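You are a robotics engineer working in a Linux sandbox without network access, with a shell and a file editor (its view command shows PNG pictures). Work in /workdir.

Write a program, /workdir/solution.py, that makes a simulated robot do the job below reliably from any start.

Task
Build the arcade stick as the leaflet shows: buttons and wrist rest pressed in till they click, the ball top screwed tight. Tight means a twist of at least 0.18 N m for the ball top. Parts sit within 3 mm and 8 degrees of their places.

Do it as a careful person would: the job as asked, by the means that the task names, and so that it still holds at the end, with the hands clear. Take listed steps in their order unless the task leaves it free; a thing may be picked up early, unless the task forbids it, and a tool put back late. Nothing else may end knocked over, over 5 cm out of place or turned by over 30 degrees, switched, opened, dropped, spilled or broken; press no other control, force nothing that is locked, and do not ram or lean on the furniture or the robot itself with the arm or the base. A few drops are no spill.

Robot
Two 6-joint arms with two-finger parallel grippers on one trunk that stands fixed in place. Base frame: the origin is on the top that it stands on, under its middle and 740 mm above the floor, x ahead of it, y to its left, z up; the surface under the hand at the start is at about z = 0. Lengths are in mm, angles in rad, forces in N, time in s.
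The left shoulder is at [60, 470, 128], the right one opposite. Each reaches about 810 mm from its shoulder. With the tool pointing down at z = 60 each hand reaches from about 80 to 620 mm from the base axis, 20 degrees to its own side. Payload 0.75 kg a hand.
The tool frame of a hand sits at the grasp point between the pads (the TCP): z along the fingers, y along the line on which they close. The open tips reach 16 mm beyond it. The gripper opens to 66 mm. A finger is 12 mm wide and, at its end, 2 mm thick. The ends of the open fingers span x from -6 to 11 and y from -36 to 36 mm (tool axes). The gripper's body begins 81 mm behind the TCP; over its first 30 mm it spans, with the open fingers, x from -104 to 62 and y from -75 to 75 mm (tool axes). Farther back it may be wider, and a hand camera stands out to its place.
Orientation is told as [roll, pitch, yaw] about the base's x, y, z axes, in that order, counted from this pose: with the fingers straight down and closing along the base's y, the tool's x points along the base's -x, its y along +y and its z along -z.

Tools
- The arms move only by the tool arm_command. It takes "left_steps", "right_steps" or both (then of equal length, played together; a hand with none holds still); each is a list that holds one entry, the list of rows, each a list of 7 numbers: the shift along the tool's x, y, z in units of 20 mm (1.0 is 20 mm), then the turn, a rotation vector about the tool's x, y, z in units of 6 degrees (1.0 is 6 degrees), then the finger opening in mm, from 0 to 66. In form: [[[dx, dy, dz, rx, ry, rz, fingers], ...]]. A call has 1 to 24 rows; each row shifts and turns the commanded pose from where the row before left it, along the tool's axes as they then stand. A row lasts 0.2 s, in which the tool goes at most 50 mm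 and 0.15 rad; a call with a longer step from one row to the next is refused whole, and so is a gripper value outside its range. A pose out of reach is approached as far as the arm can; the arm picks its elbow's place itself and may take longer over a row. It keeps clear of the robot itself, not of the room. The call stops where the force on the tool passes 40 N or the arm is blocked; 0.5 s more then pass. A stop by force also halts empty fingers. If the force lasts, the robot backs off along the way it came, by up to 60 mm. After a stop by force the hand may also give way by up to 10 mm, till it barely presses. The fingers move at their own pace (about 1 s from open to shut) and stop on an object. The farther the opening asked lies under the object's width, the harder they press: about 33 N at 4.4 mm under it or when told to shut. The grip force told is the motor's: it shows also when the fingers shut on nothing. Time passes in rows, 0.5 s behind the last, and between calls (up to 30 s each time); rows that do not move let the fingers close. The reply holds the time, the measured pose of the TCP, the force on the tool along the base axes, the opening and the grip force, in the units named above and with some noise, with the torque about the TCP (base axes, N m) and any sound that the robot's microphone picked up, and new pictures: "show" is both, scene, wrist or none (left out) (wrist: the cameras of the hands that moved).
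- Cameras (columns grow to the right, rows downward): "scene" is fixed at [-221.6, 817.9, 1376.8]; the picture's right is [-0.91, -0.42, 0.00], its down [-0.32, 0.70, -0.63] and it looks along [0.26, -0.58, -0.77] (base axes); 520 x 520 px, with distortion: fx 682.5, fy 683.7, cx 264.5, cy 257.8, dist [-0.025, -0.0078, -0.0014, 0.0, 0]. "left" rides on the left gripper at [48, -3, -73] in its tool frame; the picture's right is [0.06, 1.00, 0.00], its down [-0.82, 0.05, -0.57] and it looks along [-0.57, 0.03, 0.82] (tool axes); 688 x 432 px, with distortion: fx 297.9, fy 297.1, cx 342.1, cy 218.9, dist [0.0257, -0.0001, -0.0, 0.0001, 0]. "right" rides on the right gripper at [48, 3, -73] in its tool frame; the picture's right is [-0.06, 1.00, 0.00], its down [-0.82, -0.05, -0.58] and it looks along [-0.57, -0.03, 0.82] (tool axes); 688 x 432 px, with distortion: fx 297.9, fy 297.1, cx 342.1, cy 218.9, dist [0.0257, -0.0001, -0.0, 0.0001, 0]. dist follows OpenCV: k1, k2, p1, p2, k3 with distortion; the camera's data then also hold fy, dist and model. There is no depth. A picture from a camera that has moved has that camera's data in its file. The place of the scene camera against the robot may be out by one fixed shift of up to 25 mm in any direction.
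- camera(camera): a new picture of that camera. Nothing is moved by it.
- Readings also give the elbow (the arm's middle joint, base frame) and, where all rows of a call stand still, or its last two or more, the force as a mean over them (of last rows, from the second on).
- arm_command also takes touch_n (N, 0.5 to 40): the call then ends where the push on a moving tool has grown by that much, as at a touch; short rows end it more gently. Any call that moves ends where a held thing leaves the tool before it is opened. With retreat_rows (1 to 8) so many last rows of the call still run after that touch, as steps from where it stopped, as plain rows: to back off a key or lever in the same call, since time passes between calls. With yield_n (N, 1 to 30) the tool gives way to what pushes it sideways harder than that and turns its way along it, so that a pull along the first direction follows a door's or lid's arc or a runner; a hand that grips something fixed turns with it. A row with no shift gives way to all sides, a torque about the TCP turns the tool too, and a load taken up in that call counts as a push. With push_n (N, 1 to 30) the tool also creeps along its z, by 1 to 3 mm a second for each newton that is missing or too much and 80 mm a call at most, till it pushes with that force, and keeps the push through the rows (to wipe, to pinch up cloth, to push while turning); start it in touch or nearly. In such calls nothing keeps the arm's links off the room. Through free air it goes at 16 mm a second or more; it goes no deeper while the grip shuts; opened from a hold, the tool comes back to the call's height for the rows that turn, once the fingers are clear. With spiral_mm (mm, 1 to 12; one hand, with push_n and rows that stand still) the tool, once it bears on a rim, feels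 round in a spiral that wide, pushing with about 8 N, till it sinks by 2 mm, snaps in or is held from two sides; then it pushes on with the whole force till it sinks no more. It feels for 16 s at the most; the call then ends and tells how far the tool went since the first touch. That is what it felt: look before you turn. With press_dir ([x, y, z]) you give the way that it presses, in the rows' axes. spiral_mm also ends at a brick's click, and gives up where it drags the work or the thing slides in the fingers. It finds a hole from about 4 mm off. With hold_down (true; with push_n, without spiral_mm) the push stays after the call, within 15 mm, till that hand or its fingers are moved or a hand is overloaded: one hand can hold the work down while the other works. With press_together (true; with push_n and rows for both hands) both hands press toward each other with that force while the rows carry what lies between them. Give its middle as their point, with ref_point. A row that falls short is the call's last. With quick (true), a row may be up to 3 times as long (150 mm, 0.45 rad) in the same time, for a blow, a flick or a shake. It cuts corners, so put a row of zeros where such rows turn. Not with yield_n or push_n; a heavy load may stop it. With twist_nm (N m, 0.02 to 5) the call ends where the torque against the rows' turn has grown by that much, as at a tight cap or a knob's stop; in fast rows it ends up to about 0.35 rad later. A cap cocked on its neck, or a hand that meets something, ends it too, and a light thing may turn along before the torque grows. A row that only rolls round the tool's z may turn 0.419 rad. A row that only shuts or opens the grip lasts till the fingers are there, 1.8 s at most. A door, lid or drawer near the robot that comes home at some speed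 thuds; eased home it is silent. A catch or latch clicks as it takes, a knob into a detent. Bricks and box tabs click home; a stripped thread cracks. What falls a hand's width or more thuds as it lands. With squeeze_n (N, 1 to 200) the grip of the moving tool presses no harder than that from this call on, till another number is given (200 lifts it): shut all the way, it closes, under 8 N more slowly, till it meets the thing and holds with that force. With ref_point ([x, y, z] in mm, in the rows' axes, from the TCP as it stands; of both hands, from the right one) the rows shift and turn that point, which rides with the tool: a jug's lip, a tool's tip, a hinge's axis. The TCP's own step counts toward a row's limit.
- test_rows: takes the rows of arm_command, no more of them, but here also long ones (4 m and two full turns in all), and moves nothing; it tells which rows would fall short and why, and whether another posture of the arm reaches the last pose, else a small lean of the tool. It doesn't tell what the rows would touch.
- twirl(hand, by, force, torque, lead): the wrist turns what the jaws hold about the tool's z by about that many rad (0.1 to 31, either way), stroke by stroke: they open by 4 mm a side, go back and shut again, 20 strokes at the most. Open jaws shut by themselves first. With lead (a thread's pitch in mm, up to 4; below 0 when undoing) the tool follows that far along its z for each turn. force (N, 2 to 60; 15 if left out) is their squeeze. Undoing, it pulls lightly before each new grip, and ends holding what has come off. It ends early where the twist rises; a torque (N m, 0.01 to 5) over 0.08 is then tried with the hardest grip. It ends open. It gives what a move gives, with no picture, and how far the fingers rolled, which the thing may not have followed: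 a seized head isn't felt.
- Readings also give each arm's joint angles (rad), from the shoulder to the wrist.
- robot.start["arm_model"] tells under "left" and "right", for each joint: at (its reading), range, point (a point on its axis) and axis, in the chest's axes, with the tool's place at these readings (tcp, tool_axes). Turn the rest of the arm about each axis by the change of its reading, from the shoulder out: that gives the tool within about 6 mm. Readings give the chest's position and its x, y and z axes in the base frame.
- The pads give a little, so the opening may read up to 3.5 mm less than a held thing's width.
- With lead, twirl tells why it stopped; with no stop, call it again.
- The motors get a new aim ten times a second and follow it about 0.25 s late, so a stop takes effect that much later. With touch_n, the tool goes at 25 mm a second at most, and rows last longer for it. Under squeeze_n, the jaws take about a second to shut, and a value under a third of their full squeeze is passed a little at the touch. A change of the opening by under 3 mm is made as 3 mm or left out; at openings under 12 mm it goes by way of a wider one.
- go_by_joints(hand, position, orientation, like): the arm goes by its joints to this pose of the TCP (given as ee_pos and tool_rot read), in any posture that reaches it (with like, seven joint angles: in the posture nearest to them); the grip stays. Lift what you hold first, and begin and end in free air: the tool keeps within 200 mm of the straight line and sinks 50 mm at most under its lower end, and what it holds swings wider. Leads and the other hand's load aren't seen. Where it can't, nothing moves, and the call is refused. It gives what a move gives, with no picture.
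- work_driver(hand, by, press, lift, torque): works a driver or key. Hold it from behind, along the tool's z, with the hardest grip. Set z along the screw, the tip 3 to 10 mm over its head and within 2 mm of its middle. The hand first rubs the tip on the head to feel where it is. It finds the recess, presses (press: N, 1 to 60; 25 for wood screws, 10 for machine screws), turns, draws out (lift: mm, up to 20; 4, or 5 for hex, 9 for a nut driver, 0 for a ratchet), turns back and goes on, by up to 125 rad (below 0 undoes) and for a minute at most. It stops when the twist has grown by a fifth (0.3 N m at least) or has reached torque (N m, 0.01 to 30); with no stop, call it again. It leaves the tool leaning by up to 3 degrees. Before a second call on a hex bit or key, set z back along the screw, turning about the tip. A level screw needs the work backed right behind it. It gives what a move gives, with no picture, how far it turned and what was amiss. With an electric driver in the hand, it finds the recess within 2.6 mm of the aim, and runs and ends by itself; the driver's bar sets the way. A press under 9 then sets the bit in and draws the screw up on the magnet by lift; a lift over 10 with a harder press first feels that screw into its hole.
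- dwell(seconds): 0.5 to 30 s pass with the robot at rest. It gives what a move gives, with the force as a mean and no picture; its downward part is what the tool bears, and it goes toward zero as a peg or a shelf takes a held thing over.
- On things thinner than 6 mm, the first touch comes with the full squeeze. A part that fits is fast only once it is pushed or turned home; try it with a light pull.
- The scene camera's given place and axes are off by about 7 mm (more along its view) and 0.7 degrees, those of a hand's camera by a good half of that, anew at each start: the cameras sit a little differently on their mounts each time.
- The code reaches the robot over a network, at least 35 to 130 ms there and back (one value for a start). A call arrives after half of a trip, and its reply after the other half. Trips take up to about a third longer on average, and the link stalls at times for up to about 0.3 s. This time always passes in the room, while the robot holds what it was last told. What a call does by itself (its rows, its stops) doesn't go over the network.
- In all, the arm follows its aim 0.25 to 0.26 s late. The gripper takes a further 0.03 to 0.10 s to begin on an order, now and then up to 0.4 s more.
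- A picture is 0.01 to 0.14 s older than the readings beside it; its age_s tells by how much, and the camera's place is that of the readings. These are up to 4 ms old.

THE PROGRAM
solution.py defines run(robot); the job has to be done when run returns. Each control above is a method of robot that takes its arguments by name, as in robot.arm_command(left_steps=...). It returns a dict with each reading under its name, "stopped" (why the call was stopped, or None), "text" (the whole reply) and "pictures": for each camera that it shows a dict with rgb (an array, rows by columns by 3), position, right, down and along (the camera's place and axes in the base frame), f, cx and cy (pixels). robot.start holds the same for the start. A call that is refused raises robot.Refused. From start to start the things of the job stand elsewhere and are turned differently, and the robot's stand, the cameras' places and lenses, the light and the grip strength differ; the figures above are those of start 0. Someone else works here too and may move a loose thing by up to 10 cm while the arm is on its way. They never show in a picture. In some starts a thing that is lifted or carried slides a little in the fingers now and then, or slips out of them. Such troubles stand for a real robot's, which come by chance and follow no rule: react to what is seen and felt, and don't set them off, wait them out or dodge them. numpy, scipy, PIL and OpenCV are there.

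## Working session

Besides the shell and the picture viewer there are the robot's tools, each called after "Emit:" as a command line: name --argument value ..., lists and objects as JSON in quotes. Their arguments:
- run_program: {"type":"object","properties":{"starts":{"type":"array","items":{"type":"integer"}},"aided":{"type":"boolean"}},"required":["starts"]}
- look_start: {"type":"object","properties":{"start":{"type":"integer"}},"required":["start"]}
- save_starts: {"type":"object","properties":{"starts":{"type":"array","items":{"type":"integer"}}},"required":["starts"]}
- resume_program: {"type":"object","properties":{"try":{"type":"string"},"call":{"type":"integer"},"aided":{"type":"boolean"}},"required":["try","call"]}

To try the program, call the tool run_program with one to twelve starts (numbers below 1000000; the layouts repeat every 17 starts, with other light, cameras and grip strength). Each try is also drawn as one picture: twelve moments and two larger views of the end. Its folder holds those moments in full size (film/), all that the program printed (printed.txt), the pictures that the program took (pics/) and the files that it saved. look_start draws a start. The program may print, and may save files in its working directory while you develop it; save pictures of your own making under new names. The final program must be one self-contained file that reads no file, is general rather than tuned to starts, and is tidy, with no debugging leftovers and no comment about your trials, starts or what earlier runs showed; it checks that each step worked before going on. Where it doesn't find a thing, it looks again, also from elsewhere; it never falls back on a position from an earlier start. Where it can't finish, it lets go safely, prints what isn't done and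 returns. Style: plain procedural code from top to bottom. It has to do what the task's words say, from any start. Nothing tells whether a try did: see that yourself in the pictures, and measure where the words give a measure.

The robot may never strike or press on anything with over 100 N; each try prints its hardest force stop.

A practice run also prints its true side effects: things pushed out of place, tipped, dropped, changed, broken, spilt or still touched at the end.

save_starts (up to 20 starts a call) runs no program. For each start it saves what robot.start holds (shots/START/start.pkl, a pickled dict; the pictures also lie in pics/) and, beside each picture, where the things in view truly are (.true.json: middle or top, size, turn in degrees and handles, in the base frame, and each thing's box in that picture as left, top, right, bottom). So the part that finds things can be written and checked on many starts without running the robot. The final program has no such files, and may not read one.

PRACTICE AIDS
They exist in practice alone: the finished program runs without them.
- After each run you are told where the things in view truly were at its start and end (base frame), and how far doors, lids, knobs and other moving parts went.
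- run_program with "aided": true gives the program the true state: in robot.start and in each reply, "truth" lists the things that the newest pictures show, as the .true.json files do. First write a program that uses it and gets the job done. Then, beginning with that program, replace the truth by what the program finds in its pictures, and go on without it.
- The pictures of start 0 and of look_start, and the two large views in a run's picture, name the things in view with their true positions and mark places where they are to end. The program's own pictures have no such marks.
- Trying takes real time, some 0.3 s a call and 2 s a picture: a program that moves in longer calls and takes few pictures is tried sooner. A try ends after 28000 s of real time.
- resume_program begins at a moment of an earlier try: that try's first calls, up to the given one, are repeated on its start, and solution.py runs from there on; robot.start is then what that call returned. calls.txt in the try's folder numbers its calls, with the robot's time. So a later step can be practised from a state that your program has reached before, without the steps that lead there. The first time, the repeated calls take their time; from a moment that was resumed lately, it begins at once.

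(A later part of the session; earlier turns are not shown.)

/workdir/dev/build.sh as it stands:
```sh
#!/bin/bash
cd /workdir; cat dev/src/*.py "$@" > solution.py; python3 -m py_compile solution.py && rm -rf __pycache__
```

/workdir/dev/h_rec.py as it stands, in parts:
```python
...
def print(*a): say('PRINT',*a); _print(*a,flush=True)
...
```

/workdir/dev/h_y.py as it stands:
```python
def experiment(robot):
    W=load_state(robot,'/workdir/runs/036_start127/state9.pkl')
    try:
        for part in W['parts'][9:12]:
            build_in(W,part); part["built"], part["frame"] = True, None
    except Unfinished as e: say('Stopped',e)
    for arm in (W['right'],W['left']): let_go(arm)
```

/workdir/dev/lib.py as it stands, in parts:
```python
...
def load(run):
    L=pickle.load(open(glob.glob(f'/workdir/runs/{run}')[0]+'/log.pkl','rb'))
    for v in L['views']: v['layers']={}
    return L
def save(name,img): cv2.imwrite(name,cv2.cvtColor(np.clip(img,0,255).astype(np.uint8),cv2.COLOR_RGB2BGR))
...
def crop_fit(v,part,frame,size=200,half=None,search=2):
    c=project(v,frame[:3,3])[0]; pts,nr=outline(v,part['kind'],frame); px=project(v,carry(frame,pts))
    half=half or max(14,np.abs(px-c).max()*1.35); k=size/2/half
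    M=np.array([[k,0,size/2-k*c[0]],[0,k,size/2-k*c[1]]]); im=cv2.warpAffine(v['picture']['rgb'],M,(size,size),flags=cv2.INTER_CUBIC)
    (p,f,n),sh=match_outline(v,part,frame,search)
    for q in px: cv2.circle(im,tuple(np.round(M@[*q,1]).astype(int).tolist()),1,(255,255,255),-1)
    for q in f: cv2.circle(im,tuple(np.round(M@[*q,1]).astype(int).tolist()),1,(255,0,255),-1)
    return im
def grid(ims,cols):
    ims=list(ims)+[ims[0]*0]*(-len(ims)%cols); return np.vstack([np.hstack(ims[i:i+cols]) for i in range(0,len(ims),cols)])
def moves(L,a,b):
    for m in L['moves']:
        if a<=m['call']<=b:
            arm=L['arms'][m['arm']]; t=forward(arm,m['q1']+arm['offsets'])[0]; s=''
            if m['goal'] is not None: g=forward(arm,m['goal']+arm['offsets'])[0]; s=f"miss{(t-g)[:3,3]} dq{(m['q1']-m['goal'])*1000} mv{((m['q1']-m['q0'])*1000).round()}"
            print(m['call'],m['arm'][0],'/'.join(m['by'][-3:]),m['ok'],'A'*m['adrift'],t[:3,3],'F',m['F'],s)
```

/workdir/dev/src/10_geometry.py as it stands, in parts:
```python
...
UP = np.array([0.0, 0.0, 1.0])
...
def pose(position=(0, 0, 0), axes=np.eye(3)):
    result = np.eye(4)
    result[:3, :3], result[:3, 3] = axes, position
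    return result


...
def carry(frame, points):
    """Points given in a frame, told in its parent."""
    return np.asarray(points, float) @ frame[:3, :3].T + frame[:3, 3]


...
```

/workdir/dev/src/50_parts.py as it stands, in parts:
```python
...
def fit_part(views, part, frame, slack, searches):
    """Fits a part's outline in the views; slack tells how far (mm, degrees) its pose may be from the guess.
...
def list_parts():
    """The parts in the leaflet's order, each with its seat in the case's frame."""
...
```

```bash
cd /workdir; cat dev/src/70_handle.py dev/src/75_ball.py; cat dev/h_rec.py
```

```text
# ---------------------------------------------------------------- taking parts and setting them down

# For each kind: the point on its axis that is gripped, where that point lies in the tool frame,
# and how far the hand may lean when it builds the part in.
GRIPS = {
    "arcade button": (5.0, (3.0, 0, 10.5), 0.46),
    "menu button": (5.0, (3.0, 0, 10.5), 0.46),
    "wrist rest": (2.0, (3.0, 0, 11.5), 0.05),
    "sleeve": (7.0, (3.0, 0, 10.0), 0.2),
    "dust disc": (0.0, (3.0, 0, 11.5), 0.2),
    "ball top": (0.0, (0.0, 0, 7.0), 0.07),
}
YAWS = np.radians(np.arange(-180, 180, 15))
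PITCHES = (0.0, -0.15, 0.15, -0.3, 0.3, -0.45, 0.45, -0.6, 0.6, -0.75, 0.75)
# The most that a part may lean in the fingers and still be stood up when it is set down.
RIGHTABLE = 1.0
HOVER = 45.0
# Where the closed fingers end, in the tool frame.
CLOSED_TIPS = np.array([3.3, 0.0, 15.8])
# What it costs to have room for only so many of the margins.
CRAMPED = (np.inf, 12, 6, 3, 1.5, 0.5, 0)


def is_endwise(kind, hold):
    """Whether a part is held by its ends."""
    return kind != "ball top" and abs(hold[1, 2]) > 0.7


def toward_hand(kind, frame, axes):
    """A part's pose, told end for end where it is the same both ways and its top points away from the hand."""
    flip = kind in ("sleeve", "dust disc") and frame[:3, 2] @ axes[:, 2] > 0
    return frame @ np.diag([-1.0, 1, -1, 1]) if flip else frame


def grasp_pose(kind, frame, axes):
    """The tool's pose, with these axes, that grips a resting part."""
    along, point, _ = GRIPS[kind]
    along *= not is_endwise(kind, axes.T @ frame[:3, :3])
    tool = pose(carry(toward_hand(kind, frame, axes), along * UP) - axes @ point, axes)
    floor = carry(frame, CLOUDS[kind])[:, 2].min()
    if kind == "dust disc":
        floor = -np.inf if abs(floor - PEG_SHOULDER) < 4 or floor > CASE_TOP + 15 else floor - 1.3
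    elif floor > CASE_TOP - 20:
        floor = max(floor, CASE_TOP)
    return shifted(tool, max(floor + 1.0 - carry(tool, [TIP_FRONT, TIP_REAR])[:, 2].min(), 0) * UP)


def breadth(kind, hold):
    """How wide a part is between the fingers."""
    return np.ptp(CLOUDS[kind] @ hold[1, :3])


def backed(tool, distance):
    return tool @ pose(-distance * UP)


def lean_of(hold):
    """The hand's pitch at which the part that it holds is upright."""
    return np.arctan2(hold[0, 2], -hold[2, 2])


def upright_axes(hold, yaw):
    """The tool's axes, at a yaw, at which the part that it holds is upright."""
    return turn(yaw * UP) @ turn_onto(TOOL_DOWN @ hold[:3, 2], UP) @ TOOL_DOWN


def can_build(world, arm, kind, hold, allowance=0.0):
    """Whether a part can be built in as this hand holds it."""
    return arm is world["right"] and angle_between(hold[:3, 2], -UP) < GRIPS[kind][2] + allowance


def ease(arm, tool):
    """A cost for the wrist's turn from the middle of its range and for stretching; None out of reach."""
    joints = posture(arm, tool)
    return None if joints is None else 0.25 * joints[5] ** 2 + 3 * max(0.6 - joints[2], 0)


def plan_grasp(world, part):
    """The best grasp of a part: the arm, the tool's axes and the opening; None if there is none."""
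    kind, frame, maps, best = part["kind"], part["frame"], map_heights(world, part), (130, None)
    way = frame[:3, 0] if kind == "wrist rest" else frame[:3, 2]
    quarters = (0, 2) if kind in ("wrist rest", "ball top") else range(4)
    yaws = YAWS if np.hypot(*way[:2]) < 0.04 else np.arctan2(way[1], way[0]) + np.pi / 2 * np.array(quarters)
    for arm, yaw, pitch in product((world["right"], world["left"]), yaws, PITCHES[:3] if kind == "wrist rest" else PITCHES):
        axes = tool_axes(yaw, pitch)
        tool = grasp_pose(kind, frame, axes)
        costs = [ease(arm, place) for place in (tool, backed(tool, HOVER))]
        if None in costs:
            continue
        hold = inverse(tool) @ toward_hand(kind, frame, axes)
        cost = max(costs) + 4 * abs(pitch) + 8 * sum(np.abs(tool - other).max() < 12 and angle_between(axes[:, 0], other[:3, 0]) < 0.6
                                                     for other in part["blocked"])
        if not can_build(world, arm, kind, hold):
            lean = abs(lean_of(hold))
            cost += 35 if is_endwise(kind, hold) else 5 + 8 * max(lean - 0.7, 0) + 10 * (lean > RIGHTABLE)
        for gap in (20, 14, 9):
            opening = breadth(kind, hold) + gap
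            points = np.vstack([carry(backed(tool, back), hand_points(wide))
                                for back, wide in ((0, opening), (HOVER / 2, opening), (HOVER, OPEN))])
            # Where no grasp has room by the map, the one that lacks the least is felt for.
            room = room_for(maps, points)
            total = cost + 0.1 * (20 - gap) + (CRAMPED[room] if room else 45 - 2 * clearance(maps[0], points))
            if total < best[0]:
                best = (total, (arm, axes, opening))
    return best[1]


def hand_view(view):
    """A view with its camera told in the tool frame."""
    return dict(view, camera=view["mount"], blocks=(), held=True)


def measure_hold(view, part):
    """Where a part sits in the fingers, from a view of that hand and where it sat before; None if it is not seen."""
    kind, best = part["kind"], (0.45, None)
    slack = {"wrist rest": (5, 0.1, 0, 0, 0, 1), "ball top": (5, 0.5, 2, 0, 0, 0)}.get(kind, (5, 0.5, 2, 0, 4, 0))
    for shift in ((0, 0, 0), (0, 0, 4), (4, 0, 0), (-4, 0, 0))[:1 if kind == "wrist rest" else 4]:
        fitted, ((fit, shown),) = fit_part([hand_view(view)], part, shifted(part["hold"], shift), slack, (12, 8, 5, 3, 2))
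        if fit / (shown + 3) > best[0] + 0.03:
            best = (fit / (shown + 3), fitted)
        if best[0] > 0.75:
            break
    return best[1]


def see_part(world, view, part):
    """A resting part's pose as a close view shows it, or None where it is not about where it was."""
    mark_blocks(world, [view])
    kind, before, best = part["kind"], part["frame"], (0.0, None)
    for floor in floors_under(world, part, before):
        frame = pose(lying(kind, before[:3, 3], floor, before[:3, 2])[:3, 3], before[:3, :3])
        frame = fit_part([view], part, frame, (10, 10, 0, 0, 0, 10 * has_heading(kind, frame)), (24, 16, 10, 6))[0]
        mark, frame = judge([view], part, frame)
        mark -= 0.3 if np.linalg.norm((frame - before)[:2, 3]) < 3 else 0.55
        if mark > best[0]:
            best = (mark, frame)
    return best[1]


def ball_turn(view, before, frame):
    """The ball's axes from the hole that a view shows, or else from how far it has rolled off its side."""
    hole = find_hole(view, frame[:3, 3])[1]
    if hole is not None:
        return turn_onto(UP, -hole)
    return turn(np.cross(UP, (frame - before)[:3, 3]) / BALL * (before[2, 2] < 0.95)) @ before[:3, :3]


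def look_closely(world, arm, part, axes):
    """A resting part's pose as the hand sees it from just above its grasp, or None."""
    tool = grasp_pose(part["kind"], part["frame"], axes)
    for aside in (40, 20, 0) if part["kind"] == "sleeve" and part["frame"][2, 2] > 0.7 else (0, 30):
        if travel(world, arm, backed(tool, HOVER) @ pose((aside, 0, 0))):
            view = look(arm)
            frame = see_part(world, view, part)
            if frame is not None:
                return pose(frame[:3, 3], ball_turn(view, part["frame"], frame)) if part["kind"] == "ball top" else frame
    part["blocked"].append(tool)
    return None


def still_holds(arm, part):
    """Whether a part is still between the fingers; if not, notes where it was lost and opens them."""
    if part["hold"] is None:
        return False
    width = breadth(part["kind"], part["hold"])
    if arm["width"] < 0.55 * width or "left the tool" in (arm["reply"]["stopped"] or ""):
        print(f"The {part['name']} slipped out of the fingers.")
        part["hold"], part["last seen"] = None, tool_pose(arm)[:3, 3] * (1, 1, 0)
        set_grip(arm, width + 9)
    return part["hold"] is not None


def pick(world, arm, part, axes, opening):
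    """Looks at a part from close by, takes it and lifts it; tells whether the hand has it."""
    kind, before, arm["grip"] = part["kind"], part["frame"], OPEN
    part["last seen"], part["frame"] = before[:3, 3], look_closely(world, arm, part, axes)
    frame = part["frame"]
    if frame is None or np.linalg.norm((frame - before)[:3, 3]) > 9 or angle_between(frame[:3, 2], before[:3, 2]) > 0.35:
        return False
    if has_heading(kind, frame):
        axes = frame[:3, :3] @ before[:3, :3].T @ axes
    tool, arm["grip"] = grasp_pose(kind, frame, axes), opening
    if posture(arm, tool) is None:
        return False
    if move(arm, backed(tool, HOVER - 5), 15) and move(arm, backed(tool, 7), 5, touch_n=12) and settle(arm, tool, 0.9, 4):
        set_grip(arm, 0)
        hold = inverse(tool_pose(arm)) @ toward_hand(kind, frame, axes)
        if -6 < arm["width"] - breadth(kind, hold) < 2.5:
            part["hold"], part["frame"] = shifted(hold, (0, -hold[1, 3], 0)), None
            withdraw(arm, 30 * UP)
            return still_holds(arm, part)
        set_grip(arm, opening)
    part["blocked"].append(tool)
    withdraw(arm, HOVER * -axes[:, 2])
    return False


def drag_clear(world, arm, part, axes):
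    """Drags the wrist rest aside by its pad if the fingers have no room round it; tells whether that was needed."""
    frame, maps, points = part["frame"], map_heights(world, part), hand_points(2 * REST_HALF[1] + 9)
    tool = grasp_pose(part["kind"], frame, axes)
    rooms = {aside: room_for(maps[:4], carry(tool @ pose((0, aside, 0)), points)) for aside in (0, 20, -20, 35, -35)}
    aside = max(rooms, key=rooms.get)
    if rooms[0] > 1 or aside == 0:
        return False
    on_pad, arm["grip"] = pose(carry(frame, REST_HALF[2] * UP) - axes @ CLOSED_TIPS, axes), 0.0
    if travel(world, arm, shifted(on_pad, HOVER * UP)) and move(arm, shifted(on_pad, 6 * UP), 5, touch_n=12):
        lower(arm, on_pad, 3.5, -6.5)
        push_along(arm, [(0, aside / 12)] * 16, push_n=5)
    withdraw(arm, HOVER * UP)
    part["last seen"], part["frame"] = frame[:3, 3], None
    return True


def fetch(world, part):
    """Takes a part with the hand that suits it; gives that arm, or None."""
    if part["frame"] is None:
        return None
    grasp = plan_grasp(world, part)
    if grasp is None:
        part["last seen"], part["frame"] = part["frame"][:3, 3], None
        return None
    arm, axes, opening = grasp
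    make_way(world, arm)
    if part is world["rest"] and drag_clear(world, arm, part, axes):
        return None
    return arm if pick(world, arm, part, axes, opening) else None


def resting_axes(kind, hold, yaw):
    """The tool's axes, at a yaw, that stand a held part up, or else lay it as a step toward that."""
    lean, most = lean_of(hold), max(PITCHES)
    if is_endwise(kind, hold):
        return tool_axes(yaw)
    if abs(lean) < most and abs(hold[1, 2]) < 0.3:
        return upright_axes(hold, yaw)
    if kind != "ball top" and abs(lean) > RIGHTABLE:
        lean -= np.sign(lean) * np.pi / 2
    return tool_axes(yaw, np.clip(lean, -most, most))


def can_go_on(world, part, frame):
    """Whether a part that is left at this pose stands upright or can be turned farther that way by its next grasp."""
    tilt = angle_between(toward_hand(part["kind"], frame, TOOL_DOWN)[:3, 2], UP)
    if tilt < 0.4:
        return True
    grasp = plan_grasp(world, dict(part, frame=frame, blocked=[]))
    if grasp is None:
        return False
    hold = grasp[1].T @ toward_hand(part["kind"], frame, grasp[1])[:3, :3]
    return not is_endwise(part["kind"], hold) and abs(lean_of(hold)) < max(tilt - 0.55, 0.2)


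def plan_setting(world, arm, part):
    """The tool's pose that rests its part on a free patch of the table within the right hand's reach."""
    kind, hold, maps, options = part["kind"], part["hold"], map_heights(world, part), []
    free, clear_of_tall = (cv2.distanceTransform(np.uint8(maps[0] <= height), cv2.DIST_L2, 5) * MAP_CELL
                           for height in (0, 30))
    cost = (np.linalg.norm(MAP_SPOTS - tool_pose(arm)[:3, 3], axis=2) / 100
            - np.minimum(free, 80) / 10 - np.minimum(clear_of_tall, 130) / 20)[::8, ::8].ravel()
    spots, hand = MAP_SPOTS[::8, ::8].reshape(-1, 3), hand_points(arm["width"] + 20)
    usable = (free[::8, ::8].ravel() > 22) & (spots[:, 0] > 130) & (spots[:, 1] > -440)
    for one, reach in ((world["right"], 520), (arm, 560)):
        away = np.linalg.norm((spots - one["points"][1])[:, :2], axis=1)
        usable &= (away < reach) & (away > 230)
    for index, yaw in product(np.flatnonzero(usable)[np.argsort(cost[usable])][:80], YAWS[::2]):
        axes = resting_axes(kind, hold, yaw)
        frame = lying(kind, spots[index], 0.3, axes @ hold[:3, 2])
        tool = pose(frame[:3, 3] - axes @ hold[:3, 3], axes)
        tool = shifted(tool, max(0.5 - carry(tool, hand[hand[:, 2] > 0])[:, 2].min(), 0) * UP)
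        total = cost[index] + CRAMPED[room_for(maps, carry(tool, hand))]
        if kind == "wrist rest":
            total += CRAMPED[room_for(maps, carry(tool @ hold, hull(kind)) + UP)]
        costs = [ease(arm, place) for place in (tool, shifted(tool, 30 * UP))] if total < np.inf else [None]
        if None not in costs:
            options.append((total + max(costs), tool))
    tools = [tool for _, tool in sorted(options, key=lambda option: option[0])]
    return next((tool for tool in tools[:60] if can_go_on(world, part, tool @ hold)), tools[0] if tools else None)


def set_down(world, arm, part):
    """Rests a held part on the table, as nearly upright as the hand can, and lets go."""
    kind, seen = part["kind"], measure_hold(look(arm), part)
    part["hold"] = part["hold"] if seen is None else seen
    tool = plan_setting(world, arm, part)
    if tool is None or not travel(world, arm, shifted(tool, 25 * UP), part):
        return
    if move(arm, shifted(tool, 5 * UP), 5, touch_n=10):
        lower(arm, tool, 2.5, 0.0)
    if still_holds(arm, part):
        frame = tool_pose(arm) @ part["hold"]
        if kind != "ball top" and frame[2, 2] > 0.9:
            frame[:3, :3] = turn_onto(frame[:3, 2], UP) @ frame[:3, :3]
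        part["frame"], part["hold"], part["blocked"] = frame, None, []
        set_grip(arm, arm["width"] + 5)
    set_grip(arm, arm["grip"] + 12)
    withdraw(arm, HOVER * -tool[:3, 2])


def put_away(world, arm, part):
    """Frees a hand of the part that it may still hold."""
    for _ in range(3):
        if still_holds(arm, part):
            set_down(world, arm, part)
    if part["hold"] is not None:
        raise Unfinished(f"the {part['name']} could not be set down")


# ---------------------------------------------------------------- the ball's hole

# Where the right hand holds the ball out, and how the left hand is turned to look at it.
SHOWING = pose((330, 0, 260), tool_axes(np.radians(60), -1.0))
PEERING = tool_axes(np.radians(-120), -1.0)


def find_hole(view, centre):
    """How clearly a view shows the ball's hole, a dark spot with red all round it, and its direction or None."""
    red, green, _ = colours(view).transpose(2, 0, 1) + 6
    toward = turn_onto(UP, unit(view["camera"][:3, 3] - centre))
    grid = np.radians(np.array(list(product(np.arange(-66, 67, 1.5), repeat=2))))
    grid = grid[np.hypot(*grid.T) < np.radians(66)]
    frames = toward @ Rotation.from_rotvec(np.column_stack([grid, np.zeros(len(grid))])).as_matrix()

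    def ring(image, radius):
        points = centre + np.einsum("nij,kj->nki", frames, radius * spokes(12) + 16.0 * UP)
        return sample(image, project(view, points).reshape(len(frames), -1, 2))

    dark = np.log(np.hstack([ring(red, 0.8), ring(red, 1.8)]).mean(axis=1))
    score = (np.log(np.sort(ring(red, 4.3))[:, 1]) - dark) * (np.sort(ring(red / green, 4.3))[:, 2] > 1.3)
    if score.max() < 0.25:
        return 0.0, None
    near = frames[:, :, 2] @ frames[score.argmax(), :, 2] > np.cos(0.2)
    weights = near * np.maximum(score - 0.5 * score.max(), 0)
    return score.max(), unit(weights @ frames[:, :, 2])


def inspect_ball(world, part):
    """Shows the held ball to the left camera and notes which way its hole points; tells whether that was seen."""
    right, left, found = world["right"], world["left"], []
    left["grip"] = OPEN
    if not (travel(world, right, SHOWING, part) and still_holds(right, part)
            and travel(world, left, facing(left, SHOWING[:3, 3], PEERING, 185))):
        return False
    view = look(right)
    seen = measure_hold(view, part)
    part["hold"] = part["hold"] if seen is None else seen
    found.append(find_hole(hand_view(view), part["hold"][:3, 3]))
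    for roll in (0.0, 2.0, -2.0):
        if move(right, SHOWING @ pose(axes=turn(roll * UP))) and still_holds(right, part):
            view = look(left)
            ball, ((fit, _),) = fit_part([view], part, tool_pose(right) @ part["hold"], (15, 15, 15, 0, 0, 0), (28, 18, 10, 6, 3, 2))
            score, hole = find_hole(view, ball[:3, 3])
            if fit > 15 and hole is not None:
                found.append((score, tool_pose(right)[:3, :3].T @ hole))
    make_way(world, right)
    if not still_holds(right, part):
        return False
    best = max(found, key=lambda entry: entry[0])[1]
    # An unseen hole may lie under a finger.
    hole = unit(np.array([0.0, 1.0, -0.3])) if best is None else unit(
        sum(score * way for score, way in found if way is not None and angle_between(way, best) < 0.2))
    part["hold"][:3, :3] = turn_onto(UP, -hole)
    return best is not None




# ---- dev recorder
import pickle,time,traceback,os
np.set_printoptions(precision=1,suppress=True,linewidth=200)
REC=[]; G={'calls':0}
def look(arm):
    reply = arm["robot"].camera(camera=arm["name"])
    v=make_view(arm, reply["pictures"][arm["name"]])
    v['truth']=reply.get('truth'); v['n']=len(REC); v['call']=G['calls']
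    v['offsets']=arm['offsets'].copy(); v['by']=traceback.extract_stack()[-2].name
    if 'W' in G:
        v['case']=G['W']['case']; v['parts']=[{k:(x.copy() if hasattr(x,'copy') else x) for k,x in p.items()} for p in G['W']['parts']]
    REC.append(v); return v
def strip_arm(a): return {k:v for k,v in a.items() if k not in('robot','reply')}
def dump(robot,**more):
    A={}
    for v in REC: A.setdefault(v['arm']['name'],strip_arm(v['arm']))
    pickle.dump(dict(start=robot.start,views=[dict(v,arm=A[v['arm']['name']],layers={}) for v in REC],arms=A,**more),open('log.pkl','wb'))
_print=print
def say(*a):
    with open('trace.txt','a') as f: _print(*a,file=f)
def print(*a): say('PRINT',*a); _print(*a,flush=True)
def miss(arm,goal):
    t=tool_pose(arm); return np.r_[t[:3,3]-goal[:3,3],np.degrees(turn_vector(t[:3,:3]@goal[:3,:3].T))]
def told(arm,n=260):
    r=arm['reply']; return f"F{arm['force']} w{arm['width']} "+' '.join(l for l in r['text'].split('\n') if not any(k in l for k in('_ee_pos','_tool_rot','_wrist_force','_ft_torque','_width','_gripper_force','joint angles','_elbow','chest','time_s','truth','mean force','joints allow')))[:n]
def tr(arm,name):
    return [(t['centre'],t['tilt'],t['yaw']) for t in look(arm)['truth'] or [] if name in t['name']]
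class Counted:
    def __init__(s,r): s.r=r; s.start=r.start; s.Refused=r.Refused
    def __getattr__(s,k):
        def call(**kw):
            G['calls']+=1
            if G['calls']-G.get('since',0)>G.get('limit',330): raise KeyError('too many calls')
            r=getattr(s.r,k)(**kw); G['t']=r.get('time_s',G.get('t',0))
            for l in [l for l in r.get('text','').splitlines() if l.startswith('heard') or 'approached as far' in l]+([r['stopped']] if r.get('stopped') else []): say('   !',G['calls'],k,l[:150])
            return r
        return call
def brief(x):
    if isinstance(x,np.ndarray) and x.shape==(4,4): return f"{x[:3,3]}z{np.round(x[:3,2],2).tolist()}"
    if isinstance(x,dict): return x.get('name','')
    if isinstance(x,tuple): return ' '.join(brief(y) for y in x)
    if isinstance(x,np.ndarray) and x.shape==(3,3): return str(np.degrees(Rotation.from_matrix(x@TOOL_DOWN).as_euler('xyz')).round())
    if isinstance(x,float): return f'{x:.2f}'
    return str(x)
def trace(name,show=None):
    f=globals()[name]
    def g(*a,**k):
        r=f(*a,**k); s=brief(r) if show is None else show(r,*a)
        if s is not None: say(f" {G['calls']}/v{len(REC)-1} {name}",s)
        return r
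    globals()[name]=g
for n in('plan_grasp','look_closely','measure_hold','install','is_seated','find_case_again','plan_setting','find_hole','follow_case','make_fast','screw_home'): trace(n)
trace('search',lambda r,W,p:brief(p['frame']))
trace('pick',lambda r,W,a,p,*_:f"{r} w{a['width']} {brief(p['hold'])}")
trace('inspect_ball',lambda r,W,p:f"{r} {brief(p['hold'])}")
trace('slide_in',lambda r,a:f"{tool_pose(a)[:3,3]} {told(a,500)}")
trace('see_case',lambda r,W,v,*_:'None' if r is None else f"{(r-W['case'])[:3,3]} {np.degrees(turn_vector(r[:3,:3]@W['case'][:3,:3].T))}")
trace('lower',lambda r,a,t,*_:f"{r} {miss(a,t)} F{a['force']}")
trace('feel_for_seat',lambda r,a:f"{tool_pose(a)[:3,3]} {told(a,500)}")
trace('drag_clear',lambda r,W,a,p,*_:f"{r} {brief(p['frame'])}" if r else None)
trace('press',lambda r,W,*_:f"{r}")
trace('travel',lambda r,W,a,g,*_:None if r else f"FAILED {a['name']} {brief(g)}")
trace('twist',lambda r,a,h,ang:f"{r} {ang:.2f} q6 {a['joints'][5]:.2f} T {a['twist']:.2f} w{a['width']} {tool_pose(a)[:3,3]} F{a['force']}")
trace('stroke',lambda r,a,p,*_:f"{r} proud {p['proud']:.2f}")
MOVES=[]
_send=send
def send(arm,rows,**o):
    q=arm['joints'].copy(); aim=arm['aim'].copy(); ad=arm['adrift']; ok=_send(arm,rows,**o)
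    MOVES.append(dict(arm=arm['name'],q0=q,aim=aim,q1=arm['joints'].copy(),o=o,n=len(rows),ok=ok,adrift=ad,call=G['calls'],F=arm['force'],goal=G.pop('goal',None),by=[f.name for f in traceback.extract_stack()[-4:-1]],lead=arm['lead'].copy()))
    return ok
_aim_for=aim_for
def aim_for(arm,goal,*a): G['goal']=goal; return _aim_for(arm,goal,*a)
def save_state(W,name):
    pickle.dump((dict(W,right=strip_arm(W['right']),left=strip_arm(W['left'])),G['calls']),open(name+'.pkl','wb'))
_build_in=build_in
def build_in(W,p):
    G['W']=W; G['since']=G['calls']; i=[q is p for q in W['parts']].index(True); save_state(W,f'state{i}')
    say(f"== {i} {p['name']} call {G['calls']} t{G.get('t',0):.0f} {brief(p['frame'])}"); _build_in(W,p)
def load_state(robot,path):
    W,G['calls']=pickle.load(open(path,'rb')); G['since']=G['calls']
    for n in('right','left'): W[n]['robot']=robot; W[n]['reply']=robot.start
    for p in W['parts']: p.setdefault('proud',0.0)
    W['board'][2,3]=7.5
    G['W']=W; return W
_run=run
def run(robot):
    robot=Counted(robot); t0=time.time()
    try: (globals().get('experiment') or _run)(robot)
    finally:
        say('end',G['calls'],G.get('t'),round(time.time()-t0)); W=G.get('W',{}); dump(robot,moves=MOVES,case=W.get('case'),clutter=W.get('clutter'),board=W.get('board'))
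```

```bash
cd /workdir; cat dev/lib.py dev/res.sh dev/sum.sh dev/ed.py; echo; sed -n '/^== 11/,$p' runs/042_start153/trace.txt; echo ------; sed -n '/^== 8/,$p' runs/042_start166/trace.txt
```

```text
import glob,pickle,json,sys,os,time
exec(''.join(open(f).read() for f in sorted(glob.glob('/workdir/dev/src/*.py'))))
np.set_printoptions(precision=1,suppress=True,linewidth=200)
def load(run):
    L=pickle.load(open(glob.glob(f'/workdir/runs/{run}')[0]+'/log.pkl','rb'))
    for v in L['views']: v['layers']={}
    return L
def save(name,img): cv2.imwrite(name,cv2.cvtColor(np.clip(img,0,255).astype(np.uint8),cv2.COLOR_RGB2BGR))
def truth_of(n):
    s=pickle.load(open(f'/workdir/shots/{n%17}/start.pkl','rb')); return s
def crop_fit(v,part,frame,size=200,half=None,search=2):
    c=project(v,frame[:3,3])[0]; pts,nr=outline(v,part['kind'],frame); px=project(v,carry(frame,pts))
    half=half or max(14,np.abs(px-c).max()*1.35); k=size/2/half
    M=np.array([[k,0,size/2-k*c[0]],[0,k,size/2-k*c[1]]]); im=cv2.warpAffine(v['picture']['rgb'],M,(size,size),flags=cv2.INTER_CUBIC)
    (p,f,n),sh=match_outline(v,part,frame,search)
    for q in px: cv2.circle(im,tuple(np.round(M@[*q,1]).astype(int).tolist()),1,(255,255,255),-1)
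    for q in f: cv2.circle(im,tuple(np.round(M@[*q,1]).astype(int).tolist()),1,(255,0,255),-1)
    return im
def grid(ims,cols):
    ims=list(ims)+[ims[0]*0]*(-len(ims)%cols); return np.vstack([np.hstack(ims[i:i+cols]) for i in range(0,len(ims),cols)])
def moves(L,a,b):
    for m in L['moves']:
        if a<=m['call']<=b:
            arm=L['arms'][m['arm']]; t=forward(arm,m['q1']+arm['offsets'])[0]; s=''
            if m['goal'] is not None: g=forward(arm,m['goal']+arm['offsets'])[0]; s=f"miss{(t-g)[:3,3]} dq{(m['q1']-m['goal'])*1000} mv{((m['q1']-m['q0'])*1000).round()}"
            print(m['call'],m['arm'][0],'/'.join(m['by'][-3:]),m['ok'],'A'*m['adrift'],t[:3,3],'F',m['F'],s)
#!/bin/bash
# res.sh RUN i : build a hook that resumes RUN at part i
cd /workdir
cat > dev/h_y.py <<P
def experiment(robot):
    W=load_state(robot,'/workdir/runs/$1/state$2.pkl')
    try:
        for part in W['parts'][$2:${3:-12}]:
            build_in(W,part); part["built"], part["frame"] = True, None
    except Unfinished as e: say('Stopped',e)
    for arm in (W['right'],W['left']): let_go(arm)
P
dev/build.sh dev/h_rec.py dev/h_y.py; grep "^== $2 " runs/$1/trace.txt runs/$1/printed.txt -h 2>/dev/null
#!/bin/bash
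# odd lines of runs
for r in "$@"; do echo "#### $r"; f=$r/trace.txt; [ -f $f ] || f=$r/printed.txt; grep -v "heard: snap\|twist\|stroke\|torque grew" $f | grep -n "False\|None\|FAILED\|!\|search\|PRINT\|^end\|Error\|agree\|feel_for\|find_case" | grep -v "find_hole\|follow_case" | cut -c1-170 | head -${N:-25}; done
def sub(f,a,b,n=1):
    f='/workdir/dev/src/'+f if '/' not in f else f
    s=open(f).read(); assert s.count(a)==n,(f,a,s.count(a))
    open(f,'w').write(s.replace(a,b))
def fn(f,name,new):
    """replace a top-level function"""
    import re
    f='/workdir/dev/src/'+f; s=open(f).read(); i=s.index('\ndef '+name+'(')+1
    m=re.search(r'\n\n\n(?=\S)|\n*\Z',s[i:]); j=i+m.start()
    if new: s=s[:i]+new.strip('\n')+s[j:]
    else: s=s[:i]+s[j:].lstrip('\n')
    open(f,'w').write(s)

== 11 ball top call 442 t656 [ 340.  -106.6   15.9]z[0.0, 0.0, 1.0]
 442/v56 plan_grasp right [ 0.  0. 45.] 54.22
 444/v57 find_hole 0.00 None
 444/v57 look_closely [ 340.1 -106.3   16.2]z[0.0, 0.0, 1.0]
 450/v57 pick True w32.9 [0.  0.  6.3]z[-0.0, 0.0, -1.0]
 453/v58 measure_hold [0.7 0.  4.8]z[-0.0, 0.0, -1.0]
 453/v58 find_hole 0.00 None
 455/v59 find_hole 1.4759479 [ 0.4  0.7 -0.6]
 457/v60 find_hole 1.6418045 [ 0.4  0.7 -0.6]
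 460/v61 find_hole 1.4595935 [ 0.4  0.7 -0.5]
 461/v61 inspect_ball True [0.7 0.  4.8]z[-0.01, 0.0, -1.0]
 463/v62 measure_hold [ 0.8 -0.1  4.7]z[-0.01, 0.0, -1.0]
 463/v62 see_case [0.2 0.  0.6] [-0.2  0.1 -0. ]
 474/v62 lower False [ 0.6 -0.2  6.7  0.   0.1 -0.1] F[-1.6 -2.7 13.4]
 476/v62 twist True 3.70 q6 2.10 T 0.01 w32.9 [ 232.5 -206.4  104.6] F[ 0.3 -0.9 10.7]
 477/v62 stroke False proud 4.71
 478/v62 install True
 480/v63 see_case [0.2 0.3 0.4] [ 0.3  0.1 -0. ]
 480/v63 is_seated True
 488/v64 twist True 4.69 q6 2.09 T 0.03 w33.1 [ 232.1 -206.1  104.6] F[-1.8 -2.9  0.3]
 489/v64 stroke False proud 3.97
 490/v64 twist True -4.70 q6 -2.60 T 0.00 w48.1 [ 233.3 -204.5  105.6] F[0.4 0.2 0.2]
 495/v65 twist True 4.70 q6 2.09 T 0.03 w33.1 [ 232.9 -208.4  102.7] F[2.2 0.6 0.8]
 496/v65 stroke False proud 3.22
 497/v65 twist True -4.69 q6 -2.59 T 0.00 w48.1 [ 231.3 -209.   101.9] F[0.4 0.3 0.5]
 500/v66 screw_home False
 502/v67 see_case [ 0.1 -0.9  0.5] [-0.1  0.3 -0.4]
 502/v67 is_seated True
 508/v68 twist True 4.70 q6 2.10 T 0.06 w32.9 [ 231.9 -206.4  101.3] F[ 0.2  1.6 -0.4]
 509/v68 stroke False proud 2.47
 510/v68 twist True -4.70 q6 -2.60 T 0.03 w48.1 [ 232.7 -207.   100.9] F[0.5 0.6 0.8]
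 517/v69 twist True 4.69 q6 2.09 T 0.02 w33.1 [ 232.7 -208.   101.7] F[-2.5 -1.6  0.8]
 518/v69 stroke False proud 1.72
 519/v69 twist True -4.69 q6 -2.59 T -0.01 w48.2 [ 233.  -208.2  101.3] F[-0.5 -0.2  0.6]
 523/v70 twist True 4.70 q6 2.10 T 0.01 w33.1 [ 232.2 -208.2  102.9] F[ 2.8  2.6 -1. ]
 524/v70 stroke False proud 0.98
 525/v70 twist True -4.70 q6 -2.59 T 0.03 w48.2 [ 230.9 -207.6  104.6] F[ 1.2  0.  -0.7]
 528/v71 screw_home False
PRINT Stopped: the ball top could not be screwed tight. Not built in: ball top.
end 535 836.9 386
------
== 8 wrist rest call 397 t602 [ 460.4 -140.6    8. ]z[0.0, 0.0, 1.0]
 397/v49 plan_grasp right [ 0.  0. 89.] 38.00
 400/v50 look_closely [ 460.  -139.8    8. ]z[0.0, 0.0, 1.0]
 406/v50 pick True w26.7 [ 2.4  0.  12.3]z[0.01, 0.0, -1.0]
 410/v51 measure_hold [ 1.1  0.  12.3]z[0.01, 0.0, -1.0]
 410/v51 see_case [-0.3 -0.   0.7] [-0.3 -0.5 -0. ]
 421/v51 lower True [ 0.  -0.3  0.4 -0.1  0.   0. ] F[ 0.1 -0.8  3.8]
 422/v51 slide_in [ 256.6 -161.1   66.7] F[ -7.2 -14.8   4. ] w27.8 
 425/v51 install True
 427/v52 see_case [-0.2  0.3  0.6] [-0.4 -0.4 -0. ]
 427/v52 is_seated True
 440/v52 press False
 442/v53 see_case [0.1 0.2 0.8] [-0.4 -0.5  0. ]
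 442/v53 is_seated True
 454/v53 press False
 454/v53 make_fast False
 458/v55 follow_case True
 480/v65 follow_case True
 499/v73 follow_case False
 521/v83 follow_case True
 538/v90 follow_case False
 558/v99 follow_case True
 558/v99 search [ 245.3 -150.2    8. ]z[0.0, 0.0, 1.0]
 558/v99 plan_grasp None
 562/v101 follow_case True
 584/v111 follow_case True
 603/v119 follow_case False
 625/v129 follow_case True
 642/v136 follow_case False
 662/v145 follow_case True
 682/v153 follow_case True
PRINT Stopped: the wrist rest was not found. Not built in: wrist rest, sleeve, dust disc, ball top.
end 688 1081.9 515
```

```bash
cd /workdir; cat > /tmp/a.py <<'E'
exec(open('/workdir/dev/lib.py').read())
L=load('042_start153')
moves(L,484,530)
part=dict(list_parts()[11])
ims=[]
for n in (64,65,66,68,69,70,71):
    v=L['views'][n]; p=v['parts'][11]
    spot=carry(v['case'],p['seat'])
    ball=pose(spot+max(p['proud'],0)*UP)
    b,((fit,shown),)=fit_part([v],p,ball,(8,8,0,0,0,0),(24,14,8,4,2))
    t=[t for t in v['truth'] if 'ball' in t['name']]
    print(n,b[:3,3],fit,shown,p['proud'],t[0]['centre'] if t else None, v['tool'][:3,3])
    ims.append(crop_fit(v,p,b,300))
save('/tmp/a.png',grid(ims,4))
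L=load('042_start166')
moves(L,415,456)
for n in (51,52,53,54):
    v=L['views'][n]
    print(n,[(t['name'],t['centre'],t['tilt'],t['yaw']) for t in v['truth'] if 'rest' in t['name'] or 'case' in t['name']], v['case'][:3,3])
save('/tmp/b.png',grid([L['views'][n]['picture']['rgb'] for n in (51,52,53,54)],2))
E
python3 /tmp/a.py
```

```text
484 r screw_home/settle/move True  [ 232.7 -207.9  104.9] F [-0.1  0.1  1. ] miss[ 0.5 -1.9 -0. ] dq[-2.6 -4.7  5.5 -3.6 -2.  -0.1] mv[  0.  32.  62.  -5. -97.  -1.]
485 r screw_home/settle/move True  [ 231.6 -207.2  103.4] F [-1.2 -1.9 -0.4] miss[-0.6 -1.2 -1.5] dq[-0.4  2.   3.3 -0.1  0.9 -1.6] mv[ 2.  7. -2.  4.  3. -1.]
486 r screw_home/settle/move True  [ 232.1 -206.1  105.1] F [-1.2 -2.4 -2.4] miss[-0.1 -0.1  0.2] dq[ 0.2  1.9 -2.9 -0.   5.   7. ] mv[ 1. -0. -6.  0.  4.  9.]
487 r g/screw_home/set_grip True  [ 232.2 -206.1  105.2] F [-1.  -2.2 -0.3] 
488 r stroke/g/twist True  [ 232.1 -206.1  104.6] F [-1.8 -2.9  0.3] 
489 r g/stroke/set_grip True  [ 232.7 -205.6  105.4] F [-1.  -1.6 -0.2] 
490 r screw_home/g/twist True  [ 233.3 -204.5  105.6] F [0.4 0.2 0.2] 
492 r screw_home/settle/move True  [ 233.  -205.5  104.7] F [0.2 0.2 1.5] miss[0.8 0.8 0.5] dq[-0.5  3.8 -6.3 -0.3  4.4  4.5] mv[-0.  1.  2. -1.  1.  2.]
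493 r screw_home/settle/move True  [ 232.3 -206.4  103.9] F [0.3 1.9 1. ] miss[ 0.1 -0.1 -0.3] dq[-0.3  4.1 -3.7 -0.1  5.8 -1.5] mv[ 0.  0.  3.  0.  1. -6.]
494 r g/screw_home/set_grip True  [ 231.4 -206.9  103.2] F [1.6 2.7 3. ] 
495 r stroke/g/twist True  [ 232.9 -208.4  102.7] F [2.2 0.6 0.8] 
496 r g/stroke/set_grip True  [ 232.4 -208.3  102.7] F [ 1.   1.4 -0.1] 
497 r screw_home/g/twist True  [ 231.3 -209.   101.9] F [0.4 0.3 0.5] 
499 r g/screw_home/set_grip True  [ 231.4 -208.7  101.8] F [0.9 1.4 0.6] 
500 r screw_home/withdraw/move True  [ 231.3 -209.3  138.4] F [ 0.1  0.6 -2.2] miss[-0.1 -0.6  1.6] dq[-1.1 -6.5  1.5  0.5  0.5 -1.1] mv[ -1. -51. -74.   1. 120.  -1.]
501 r g/travel/move True  [ 231.3 -206.7  159.5] F [-0.1  0.7 -1.1] miss[-0.8 -0.4  1.5] dq[ 0.8 -2.7 -2.   1.1  6.  -5.7] mv[   4.  -17.  -54.    2.   66. 2833.]
503 r g/screw_home/move True  [ 232.8 -209.2  134.4] F [0.5 0.6 2.1] miss[ 0.4 -1.6  1.3] dq[-1.4 -3.5 -0.8 -4.3  6.6  8.1] mv[   -5.    21.    65.    -6.   -86. -2826.]
505 r screw_home/settle/move True  [ 231.7 -208.4  105.2] F [0.6 0.3 1.6] miss[-0.6 -0.9  1.8] dq[-0.8 -4.3 -1.8  1.5  8.9 -7.7] mv[   1.   38.   63.    6. -100.  -15.]
506 r screw_home/settle/move True  [ 232.6 -207.8  102.5] F [-0.6 -0.4  2.2] miss[ 0.3 -0.3 -0.9] dq[-1.1  3.3 -0.7 -0.4  1.2 -6. ] mv[-0.  8.  1. -2. -8.  2.]
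507 r g/screw_home/set_grip True  [ 233.3 -207.1  102. ] F [1.  1.3 4.6] 
508 r stroke/g/twist True  [ 231.9 -206.4  101.3] F [ 0.2  1.6 -0.4] 
509 r g/stroke/set_grip True  [ 232.  -206.6  101.2] F [-0.2 -0.3  0.1] 
510 r screw_home/g/twist True  [ 232.7 -207.   100.9] F [0.5 0.6 0.8] 
512 r screw_home/settle/move True  [ 230.7 -209.7  103.2] F [ 0.6  0.5 -2.2] miss[-1.8 -2.2  0.7] dq[ 2.  -2.9  0.9 -2.  12.8  3.6] mv[ 1. -8.  1. -0. 17.  0.]
513 r screw_home/settle/move True  [ 231.7 -208.9  104.5] F [ 0.6  1.7 -0.4] miss[-0.7 -1.4  1.9] dq[ 1.  -7.3  1.5 -2.5  6.3  0.9] mv[-1. -4.  1. -0. -6. -3.]
514 r screw_home/settle/move True  [ 233.1 -207.1  104.6] F [-0.3  0.7  1.1] miss[0.7 0.4 2. ] dq[-4.7 -7.7  1.5  6.3 -5.1 -9.4] mv[ -6.  -0.  -0.   9. -11. -10.]
515 r screw_home/settle/move True  [ 233.1 -208.3  102.5] F [-1.2 -0.7  0.2] miss[ 0.7 -0.8 -0.1] dq[-1.4 -0.9  1.4 -3.1 -0.8  5.9] mv[ 3.  7. -0. -9.  4. 15.]
516 r g/screw_home/set_grip True  [ 231.8 -207.9  102.5] F [-0.6 -0.8  1.7] 
517 r stroke/g/twist True  [ 232.7 -208.   101.7] F [-2.5 -1.6  0.8] 
518 r g/stroke/set_grip True  [ 233.  -208.2  101.6] F [-0.7 -1.1  0.2] 
519 r screw_home/g/twist True  [ 233.  -208.2  101.3] F [-0.5 -0.2  0.6] 
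521 r screw_home/settle/move True  [ 232.3 -207.6  102.8] F [ 0.7  1.  -2.5] miss[ 0.3 -0.2  0.9] dq[-0.2  0.  -3.5 -1.3  5.8  3.2] mv[ 3. -5.  0.  0. -1. -5.]
522 r g/screw_home/set_grip True  [ 232.1 -207.4  103.6] F [ 1.7  1.9 -0.3] 
523 r stroke/g/twist True  [ 232.2 -208.2  102.9] F [ 2.8  2.6 -1. ] 
524 r g/stroke/set_grip True  [ 232.5 -207.8  102.7] F [0.8 1.4 1.3] 
525 r screw_home/g/twist True  [ 230.9 -207.6  104.6] F [ 1.2  0.  -0.7] 
527 r g/screw_home/set_grip True  [ 230.9 -207.6  104.8] F [ 0.8  1.3 -0.7] 
528 r screw_home/withdraw/move True  [ 231.3 -207.5  144.2] F [-0.1 -0.1 -3.2] miss[0.4 0.1 4.4] dq[ -0.7  -4.8 -10.2  -0.2  13.2  -2.8] mv[ -1. -48. -87.  -0. 133.  -3.]
529 r run/let_go/set_grip True  [ 231.3 -207.4  144.6] F [ 0.2  0.3 -2.4] 
530 r let_go/withdraw/move True  [ 231.4 -207.8  176.9] F [ 0.   1.1 -1.9] miss[ 0.  -0.4  2.3] dq[-1.3 -1.9 -5.8  1.   8.5 -2.4] mv[ -1. -26. -83.   1. 110.  -2.]
64 [ 232.2 -206.1   97.7] 25 48 4.711336231801082 [233.0, -209.0, 98.0] [ 232.2 -207.1  132.2]
65 [ 232.1 -206.3   97. ] 25 48 3.9654483011338537 [233.0, -209.0, 98.0] [ 233.3 -204.5  105.6]
66 [ 232.3 -207.6   96.2] 20 48 3.218032369434698 [233.0, -210.0, 97.0] [ 231.3 -209.   101.9]
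68 [ 232.3 -207.5   96.2] 26 48 3.218032369434698 [233.0, -210.0, 97.0] [ 232.8 -209.2  134.4]
69 [ 232.4 -207.5   95.5] 28 48 2.46940213482942 [233.0, -210.0, 96.0] [ 232.7 -207.   100.9]
70 [ 232.  -207.4   94.7] 23 48 1.7236911004095798 [233.0, -210.0, 95.0] [ 233.  -208.2  101.3]
71 [ 232.  -208.3   94. ] 19 48 0.9757657718882805 [233.0, -211.0, 95.0] [ 230.9 -207.6  104.6]
415 r insert/settle/move True  [ 257.1 -161.5   75.3] F [0.4 0.5 0.8] miss[1.  1.2 0.8] dq[-1.3  3.2 -7.5  1.5  4.4 -5.8] mv[-1.  0. -0. -1. -0. -0.]
416 r insert/settle/move True  [ 256.1 -163.7   73. ] F [1. 2. 0.] miss[-0.  -1.  -1.5] dq[-0.4  3.7  0.5 -2.2  2.6  8. ] mv[ 1.  0.  8. -4. -2. 14.]
417 r insert/settle/move True  [ 256.2 -163.3   72.8] F [0.2 0.1 0.5] miss[ 0.1 -0.7 -1.7] dq[ 0.4  3.5  1.5 -3.1 -1.   8.2] mv[ 1. -0.  1. -1. -4.  0.]
418 r insert/settle/move True  [ 256.  -163.4   72.9] F [-1.6 -1.9 -0.5] miss[-0.1 -0.7 -1.5] dq[-0.4  2.6  2.3 -0.9 -1.1 -1.5] mv[ -1.  -1.   1.   2.  -0. -10.]
419 r g/lower/move True  [ 256.4 -162.2   72.1] F [0.4 0.6 0.6] miss[0.2 0.5 0.1] dq[-0.5  1.5 -2.4  1.3  1.2 -2.4] mv[-0.  3. -1.  2. -6. -1.]
420 r g/lower/move True  [ 256.2 -163.    68.4] F [0.5 2.3 4.1] miss[ 0.1 -0.3 -1.1] dq[-1.2  1.3  2.5  0.9 -3.5 -2.4] mv[ -1.   4.   9.  -0. -13.   0.]
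421 r g/lower/move True  [ 256.2 -163.    66.8] F [ 0.1 -0.8  3.8] miss[ 0.  -0.3 -0.1] dq[-0.4  0.6 -0.2 -0.3  1.7 -0.8] mv[ 1.  3.  1. -1. -3.  2.]
422 r g/slide_in/push_along True  [ 256.6 -161.1   66.7] F [ -7.2 -14.8   4. ] 
423 r install/insert/set_grip True A [ 254.6 -154.5   67.5] F [-2.3 -5.7  1.2] 
424 r insert/withdraw/move True A [ 255.9 -144.3  105.2] F [ 0.   0.3 -1.2] miss[ 1.4 10.1  4.7] dq[ 11.2  -0.4 -16.6  -1.  -20.7  -6. ] mv[ 11. -48. -73.  -1.  83.  -7.]
426 r g/make_fast/set_grip True  [ 257.2 -143.9  105.4] F [ 0.1  0.2 -0.3] 
428 r g/press/set_grip True  [ 257.2 -143.9  105.5] F [ 0.2  0.4 -0.2] 
429 r g/press/move True  [ 257.3 -156.3   90.2] F [2.  4.5 0.4] miss[1.6 0.  0.2] dq[-3.8 -0.4 -0.3  0.5 -3.6 -1. ] mv[-18. -14.  75.   0. -65. -14.]
430 r press/settle/move True  [ 257.8 -156.1   81.4] F [0.4 0.2 1.6] miss[ 2.   0.2 -0.6] dq[-3.3  1.5  0.3 -2.2 -6.8  3.1] mv[  1.  14.  14.  -3. -29.   4.]
431 r press/settle/move True  [ 255.8 -156.6   80.2] F [-1.3 -1.8 -0.2] miss[ 0.  -0.3 -1.7] dq[ 0.7  5.  -0.4 -2.4  0.7  3.8] mv[ 4.  3. -1. -0.  8.  1.]
432 r g/press/move True  [ 256.  -156.5   79.9] F [-2.1 -3.4 16. ] miss[ 0.2 -0.2  2. ] dq[ 1.3 -0.6 -6.5 -4.3 11.5  5.2] mv[ 1.  0.  1. -2. -2.  2.]
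433 r g/press/move True  [ 256.1 -156.2   80.1] F [-3.6 -4.2 17.1] miss[0.4 0.1 3.7] dq[ 0.5 -5.2 -6.7 -2.5 11.3  3.8] mv[-1. -2.  2.  2. -5. -1.]
434 r g/press/move True  [ 256.2 -156.1   80.1] F [-4.5 -6.5 20. ] miss[0.4 0.2 5.3] dq[ 1.  -9.  -7.4 -3.3 13.2  4.8] mv[ 1. -1.  2. -1. -3.  1.]
435 r g/press/move True  [ 256.4 -156.1   80.3] F [-6.4 -6.8 23.4] miss[0.6 0.2 7.1] dq[  0.6 -13.7  -7.8  -3.6  14.6   4.6] mv[-0. -2.  2. -0. -4. -0.]
436 r g/press/move True  [ 256.4 -155.9   80.2] F [-5.1 -6.5 25.6] miss[0.6 0.4 8.6] dq[ -0.3 -18.9  -6.4  -1.3  12.6   2.9] mv[-1. -3.  4.  2. -7. -2.]
437 r g/press/move True  [ 256.5 -155.7   80.2] F [-6.5 -7.2 29.7] miss[ 0.7  0.6 10.2] dq[ -0.3 -20.8  -9.8  -1.2  17.9   2.8] mv[ 0.  1. -1.  0.  0.  0.]
438 r g/press/move True  [ 256.4 -155.4   80.1] F [-7.1 -9.8 33.6] miss[ 0.6  0.8 11.7] dq[  0.6 -23.4 -11.8  -1.6  21.3   3.9] mv[ 1. -0.  0. -0. -2.  1.]
439 r g/press/move True  [ 256.4 -155.3   80.1] F [ -8.2 -10.6  36.5] miss[ 0.7  0.9 13.3] dq[  0.6 -27.1 -12.8  -1.5  23.7   3.9] mv[ 0. -1.  1.  0. -3.  0.]
440 r press/withdraw/move True  [ 257.6 -155.5  114. ] F [ 0.2  0.9 -2.1] miss[ 1.2 -0.2 -1.1] dq[-2.5  3.5 -0.6 -0.9 -1.5 -4.3] mv[ -2. -44. -66.  -0. 111.  -6.]
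441 r g/travel/move True  [ 257.9 -159.9  119.4] F [-0.8 -0.6 -2.2] miss[ 1.4 -0.1  0.4] dq[  0.7  -6.    6.4  -8.1 -12.9  -3.4] mv[-11.  -2. -17.   9.  43. 771.]
443 r g/press/set_grip True  [ 258.5 -160.6  120. ] F [-0.2 -0.2 -1.4] 
444 r g/press/move True  [ 261.3 -157.3   89.9] F [ 0.4 -0.2  2.5] miss[ 2.8 -0.  -0.2] dq[-5.   2.9 -3.3 -2.8 -2.5  0.7] mv[  3.  49.  44.  -9. -97.   1.]
445 r press/settle/move True  [ 258.4 -156.8   81.9] F [0.6 0.4 2.1] miss[-0.1  0.5 -0.2] dq[ 2.2  0.8 -0.4 -2.9 -1.3  1.1] mv[  7.   9.  17.  -0. -24.   1.]
446 r g/press/move True  [ 258.4 -157.    80.1] F [-1.   1.2 12.9] miss[-0.1  0.3  2. ] dq[ 2.2 -3.3 -3.1 -3.1  5.2 -2.6] mv[-0.  2.  4. -0. -6. -4.]
447 r g/press/move True  [ 258.5 -156.9   80.1] F [-2.2 -3.  13.2] miss[-0.   0.4  3.6] dq[ 2.3 -6.5 -4.7 -3.7  8.  -2.2] mv[ 0. -1.  1. -1. -2.  1.]
448 r g/press/move True  [ 258.6 -156.9   80. ] F [-2.5 -3.  18.4] miss[0.1 0.4 5.1] dq[ 2.1 -8.6 -7.3 -3.6 12.8 -2.4] mv[-0.  0. -0. -0. -0. -0.]
449 r g/press/move True  [ 258.6 -156.8   80. ] F [-3.6 -4.2 20.5] miss[0.1 0.5 6.7] dq[  2.2 -10.9 -10.2  -3.6  18.   -2.3] mv[ 0.  0. -0.  0.  0.  0.]
450 r g/press/move True  [ 258.6 -156.7   80. ] F [-3.9 -4.7 23.3] miss[0.1 0.6 8.4] dq[  1.6 -14.5 -11.3  -2.   20.3  -1.7] mv[-1. -1.  1.  2. -3.  1.]
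451 r g/press/move True  [ 258.6 -156.6   80. ] F [-6.3 -7.2 27.1] miss[ 0.1  0.7 10. ] dq[  1.7 -16.8 -14.2  -2.   25.5  -1.6] mv[ 0.  0. -0.  0.  0.  0.]
452 r g/press/move True  [ 258.6 -156.6   79.9] F [-7.5 -8.6 32. ] miss[ 0.1  0.7 11.5] dq[  2.5 -21.8 -12.9  -3.4  24.4   0.1] mv[ 1. -2.  4. -1. -6.  2.]
453 r g/press/move True  [ 258.8 -156.5   79.9] F [ -8.2 -10.   36.9] miss[ 0.3  0.8 13.1] dq[  1.9 -27.1 -11.6  -2.6  23.1  -0.5] mv[-1. -3.  4.  1. -6. -1.]
454 r press/withdraw/move True  [ 259.7 -157.4  114.2] F [-0.1  0.6 -1.7] miss[ 0.9 -0.9 -0.7] dq[-2.6  0.8  1.5 -1.7 -1.1  2. ] mv[ -3. -46. -63.  -1. 111.   1.]
455 r g/travel/move True  [ 243.6 -169.4  195.6] F [-3.  -4.7 -1.5] miss[ 0.8 -0.2 -0.8] dq[-2.3 -1.2  3.5  0.2 -5.6  7.3] mv[  19.  223. -509.    3.  810. -233.]
51 [('arcade stick case', [320.0, -164.0, 44.0], 0, -91.0), ('wrist rest', [255.0, -164.0, 77.0], 0, -91.0)] [ 322.4 -160.6   50. ]
52 [('arcade stick case', [320.0, -164.0, 44.0], 0, -91.0), ('wrist rest', [254.0, -169.0, 56.0], 1, -91.0)] [ 322.4 -160.6   50. ]
53 [('arcade stick case', [320.0, -164.0, 44.0], 0, -91.0), ('wrist rest', [254.0, -167.0, 56.0], 1, -91.0)] [ 322.4 -160.6   50. ]
54 [('arcade stick case', [320.0, -164.0, 44.0], 0, -91.0), ('wrist rest', [254.0, -166.0, 56.0], 1, -91.0)] [ 322.4 -160.6   50. ]
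```

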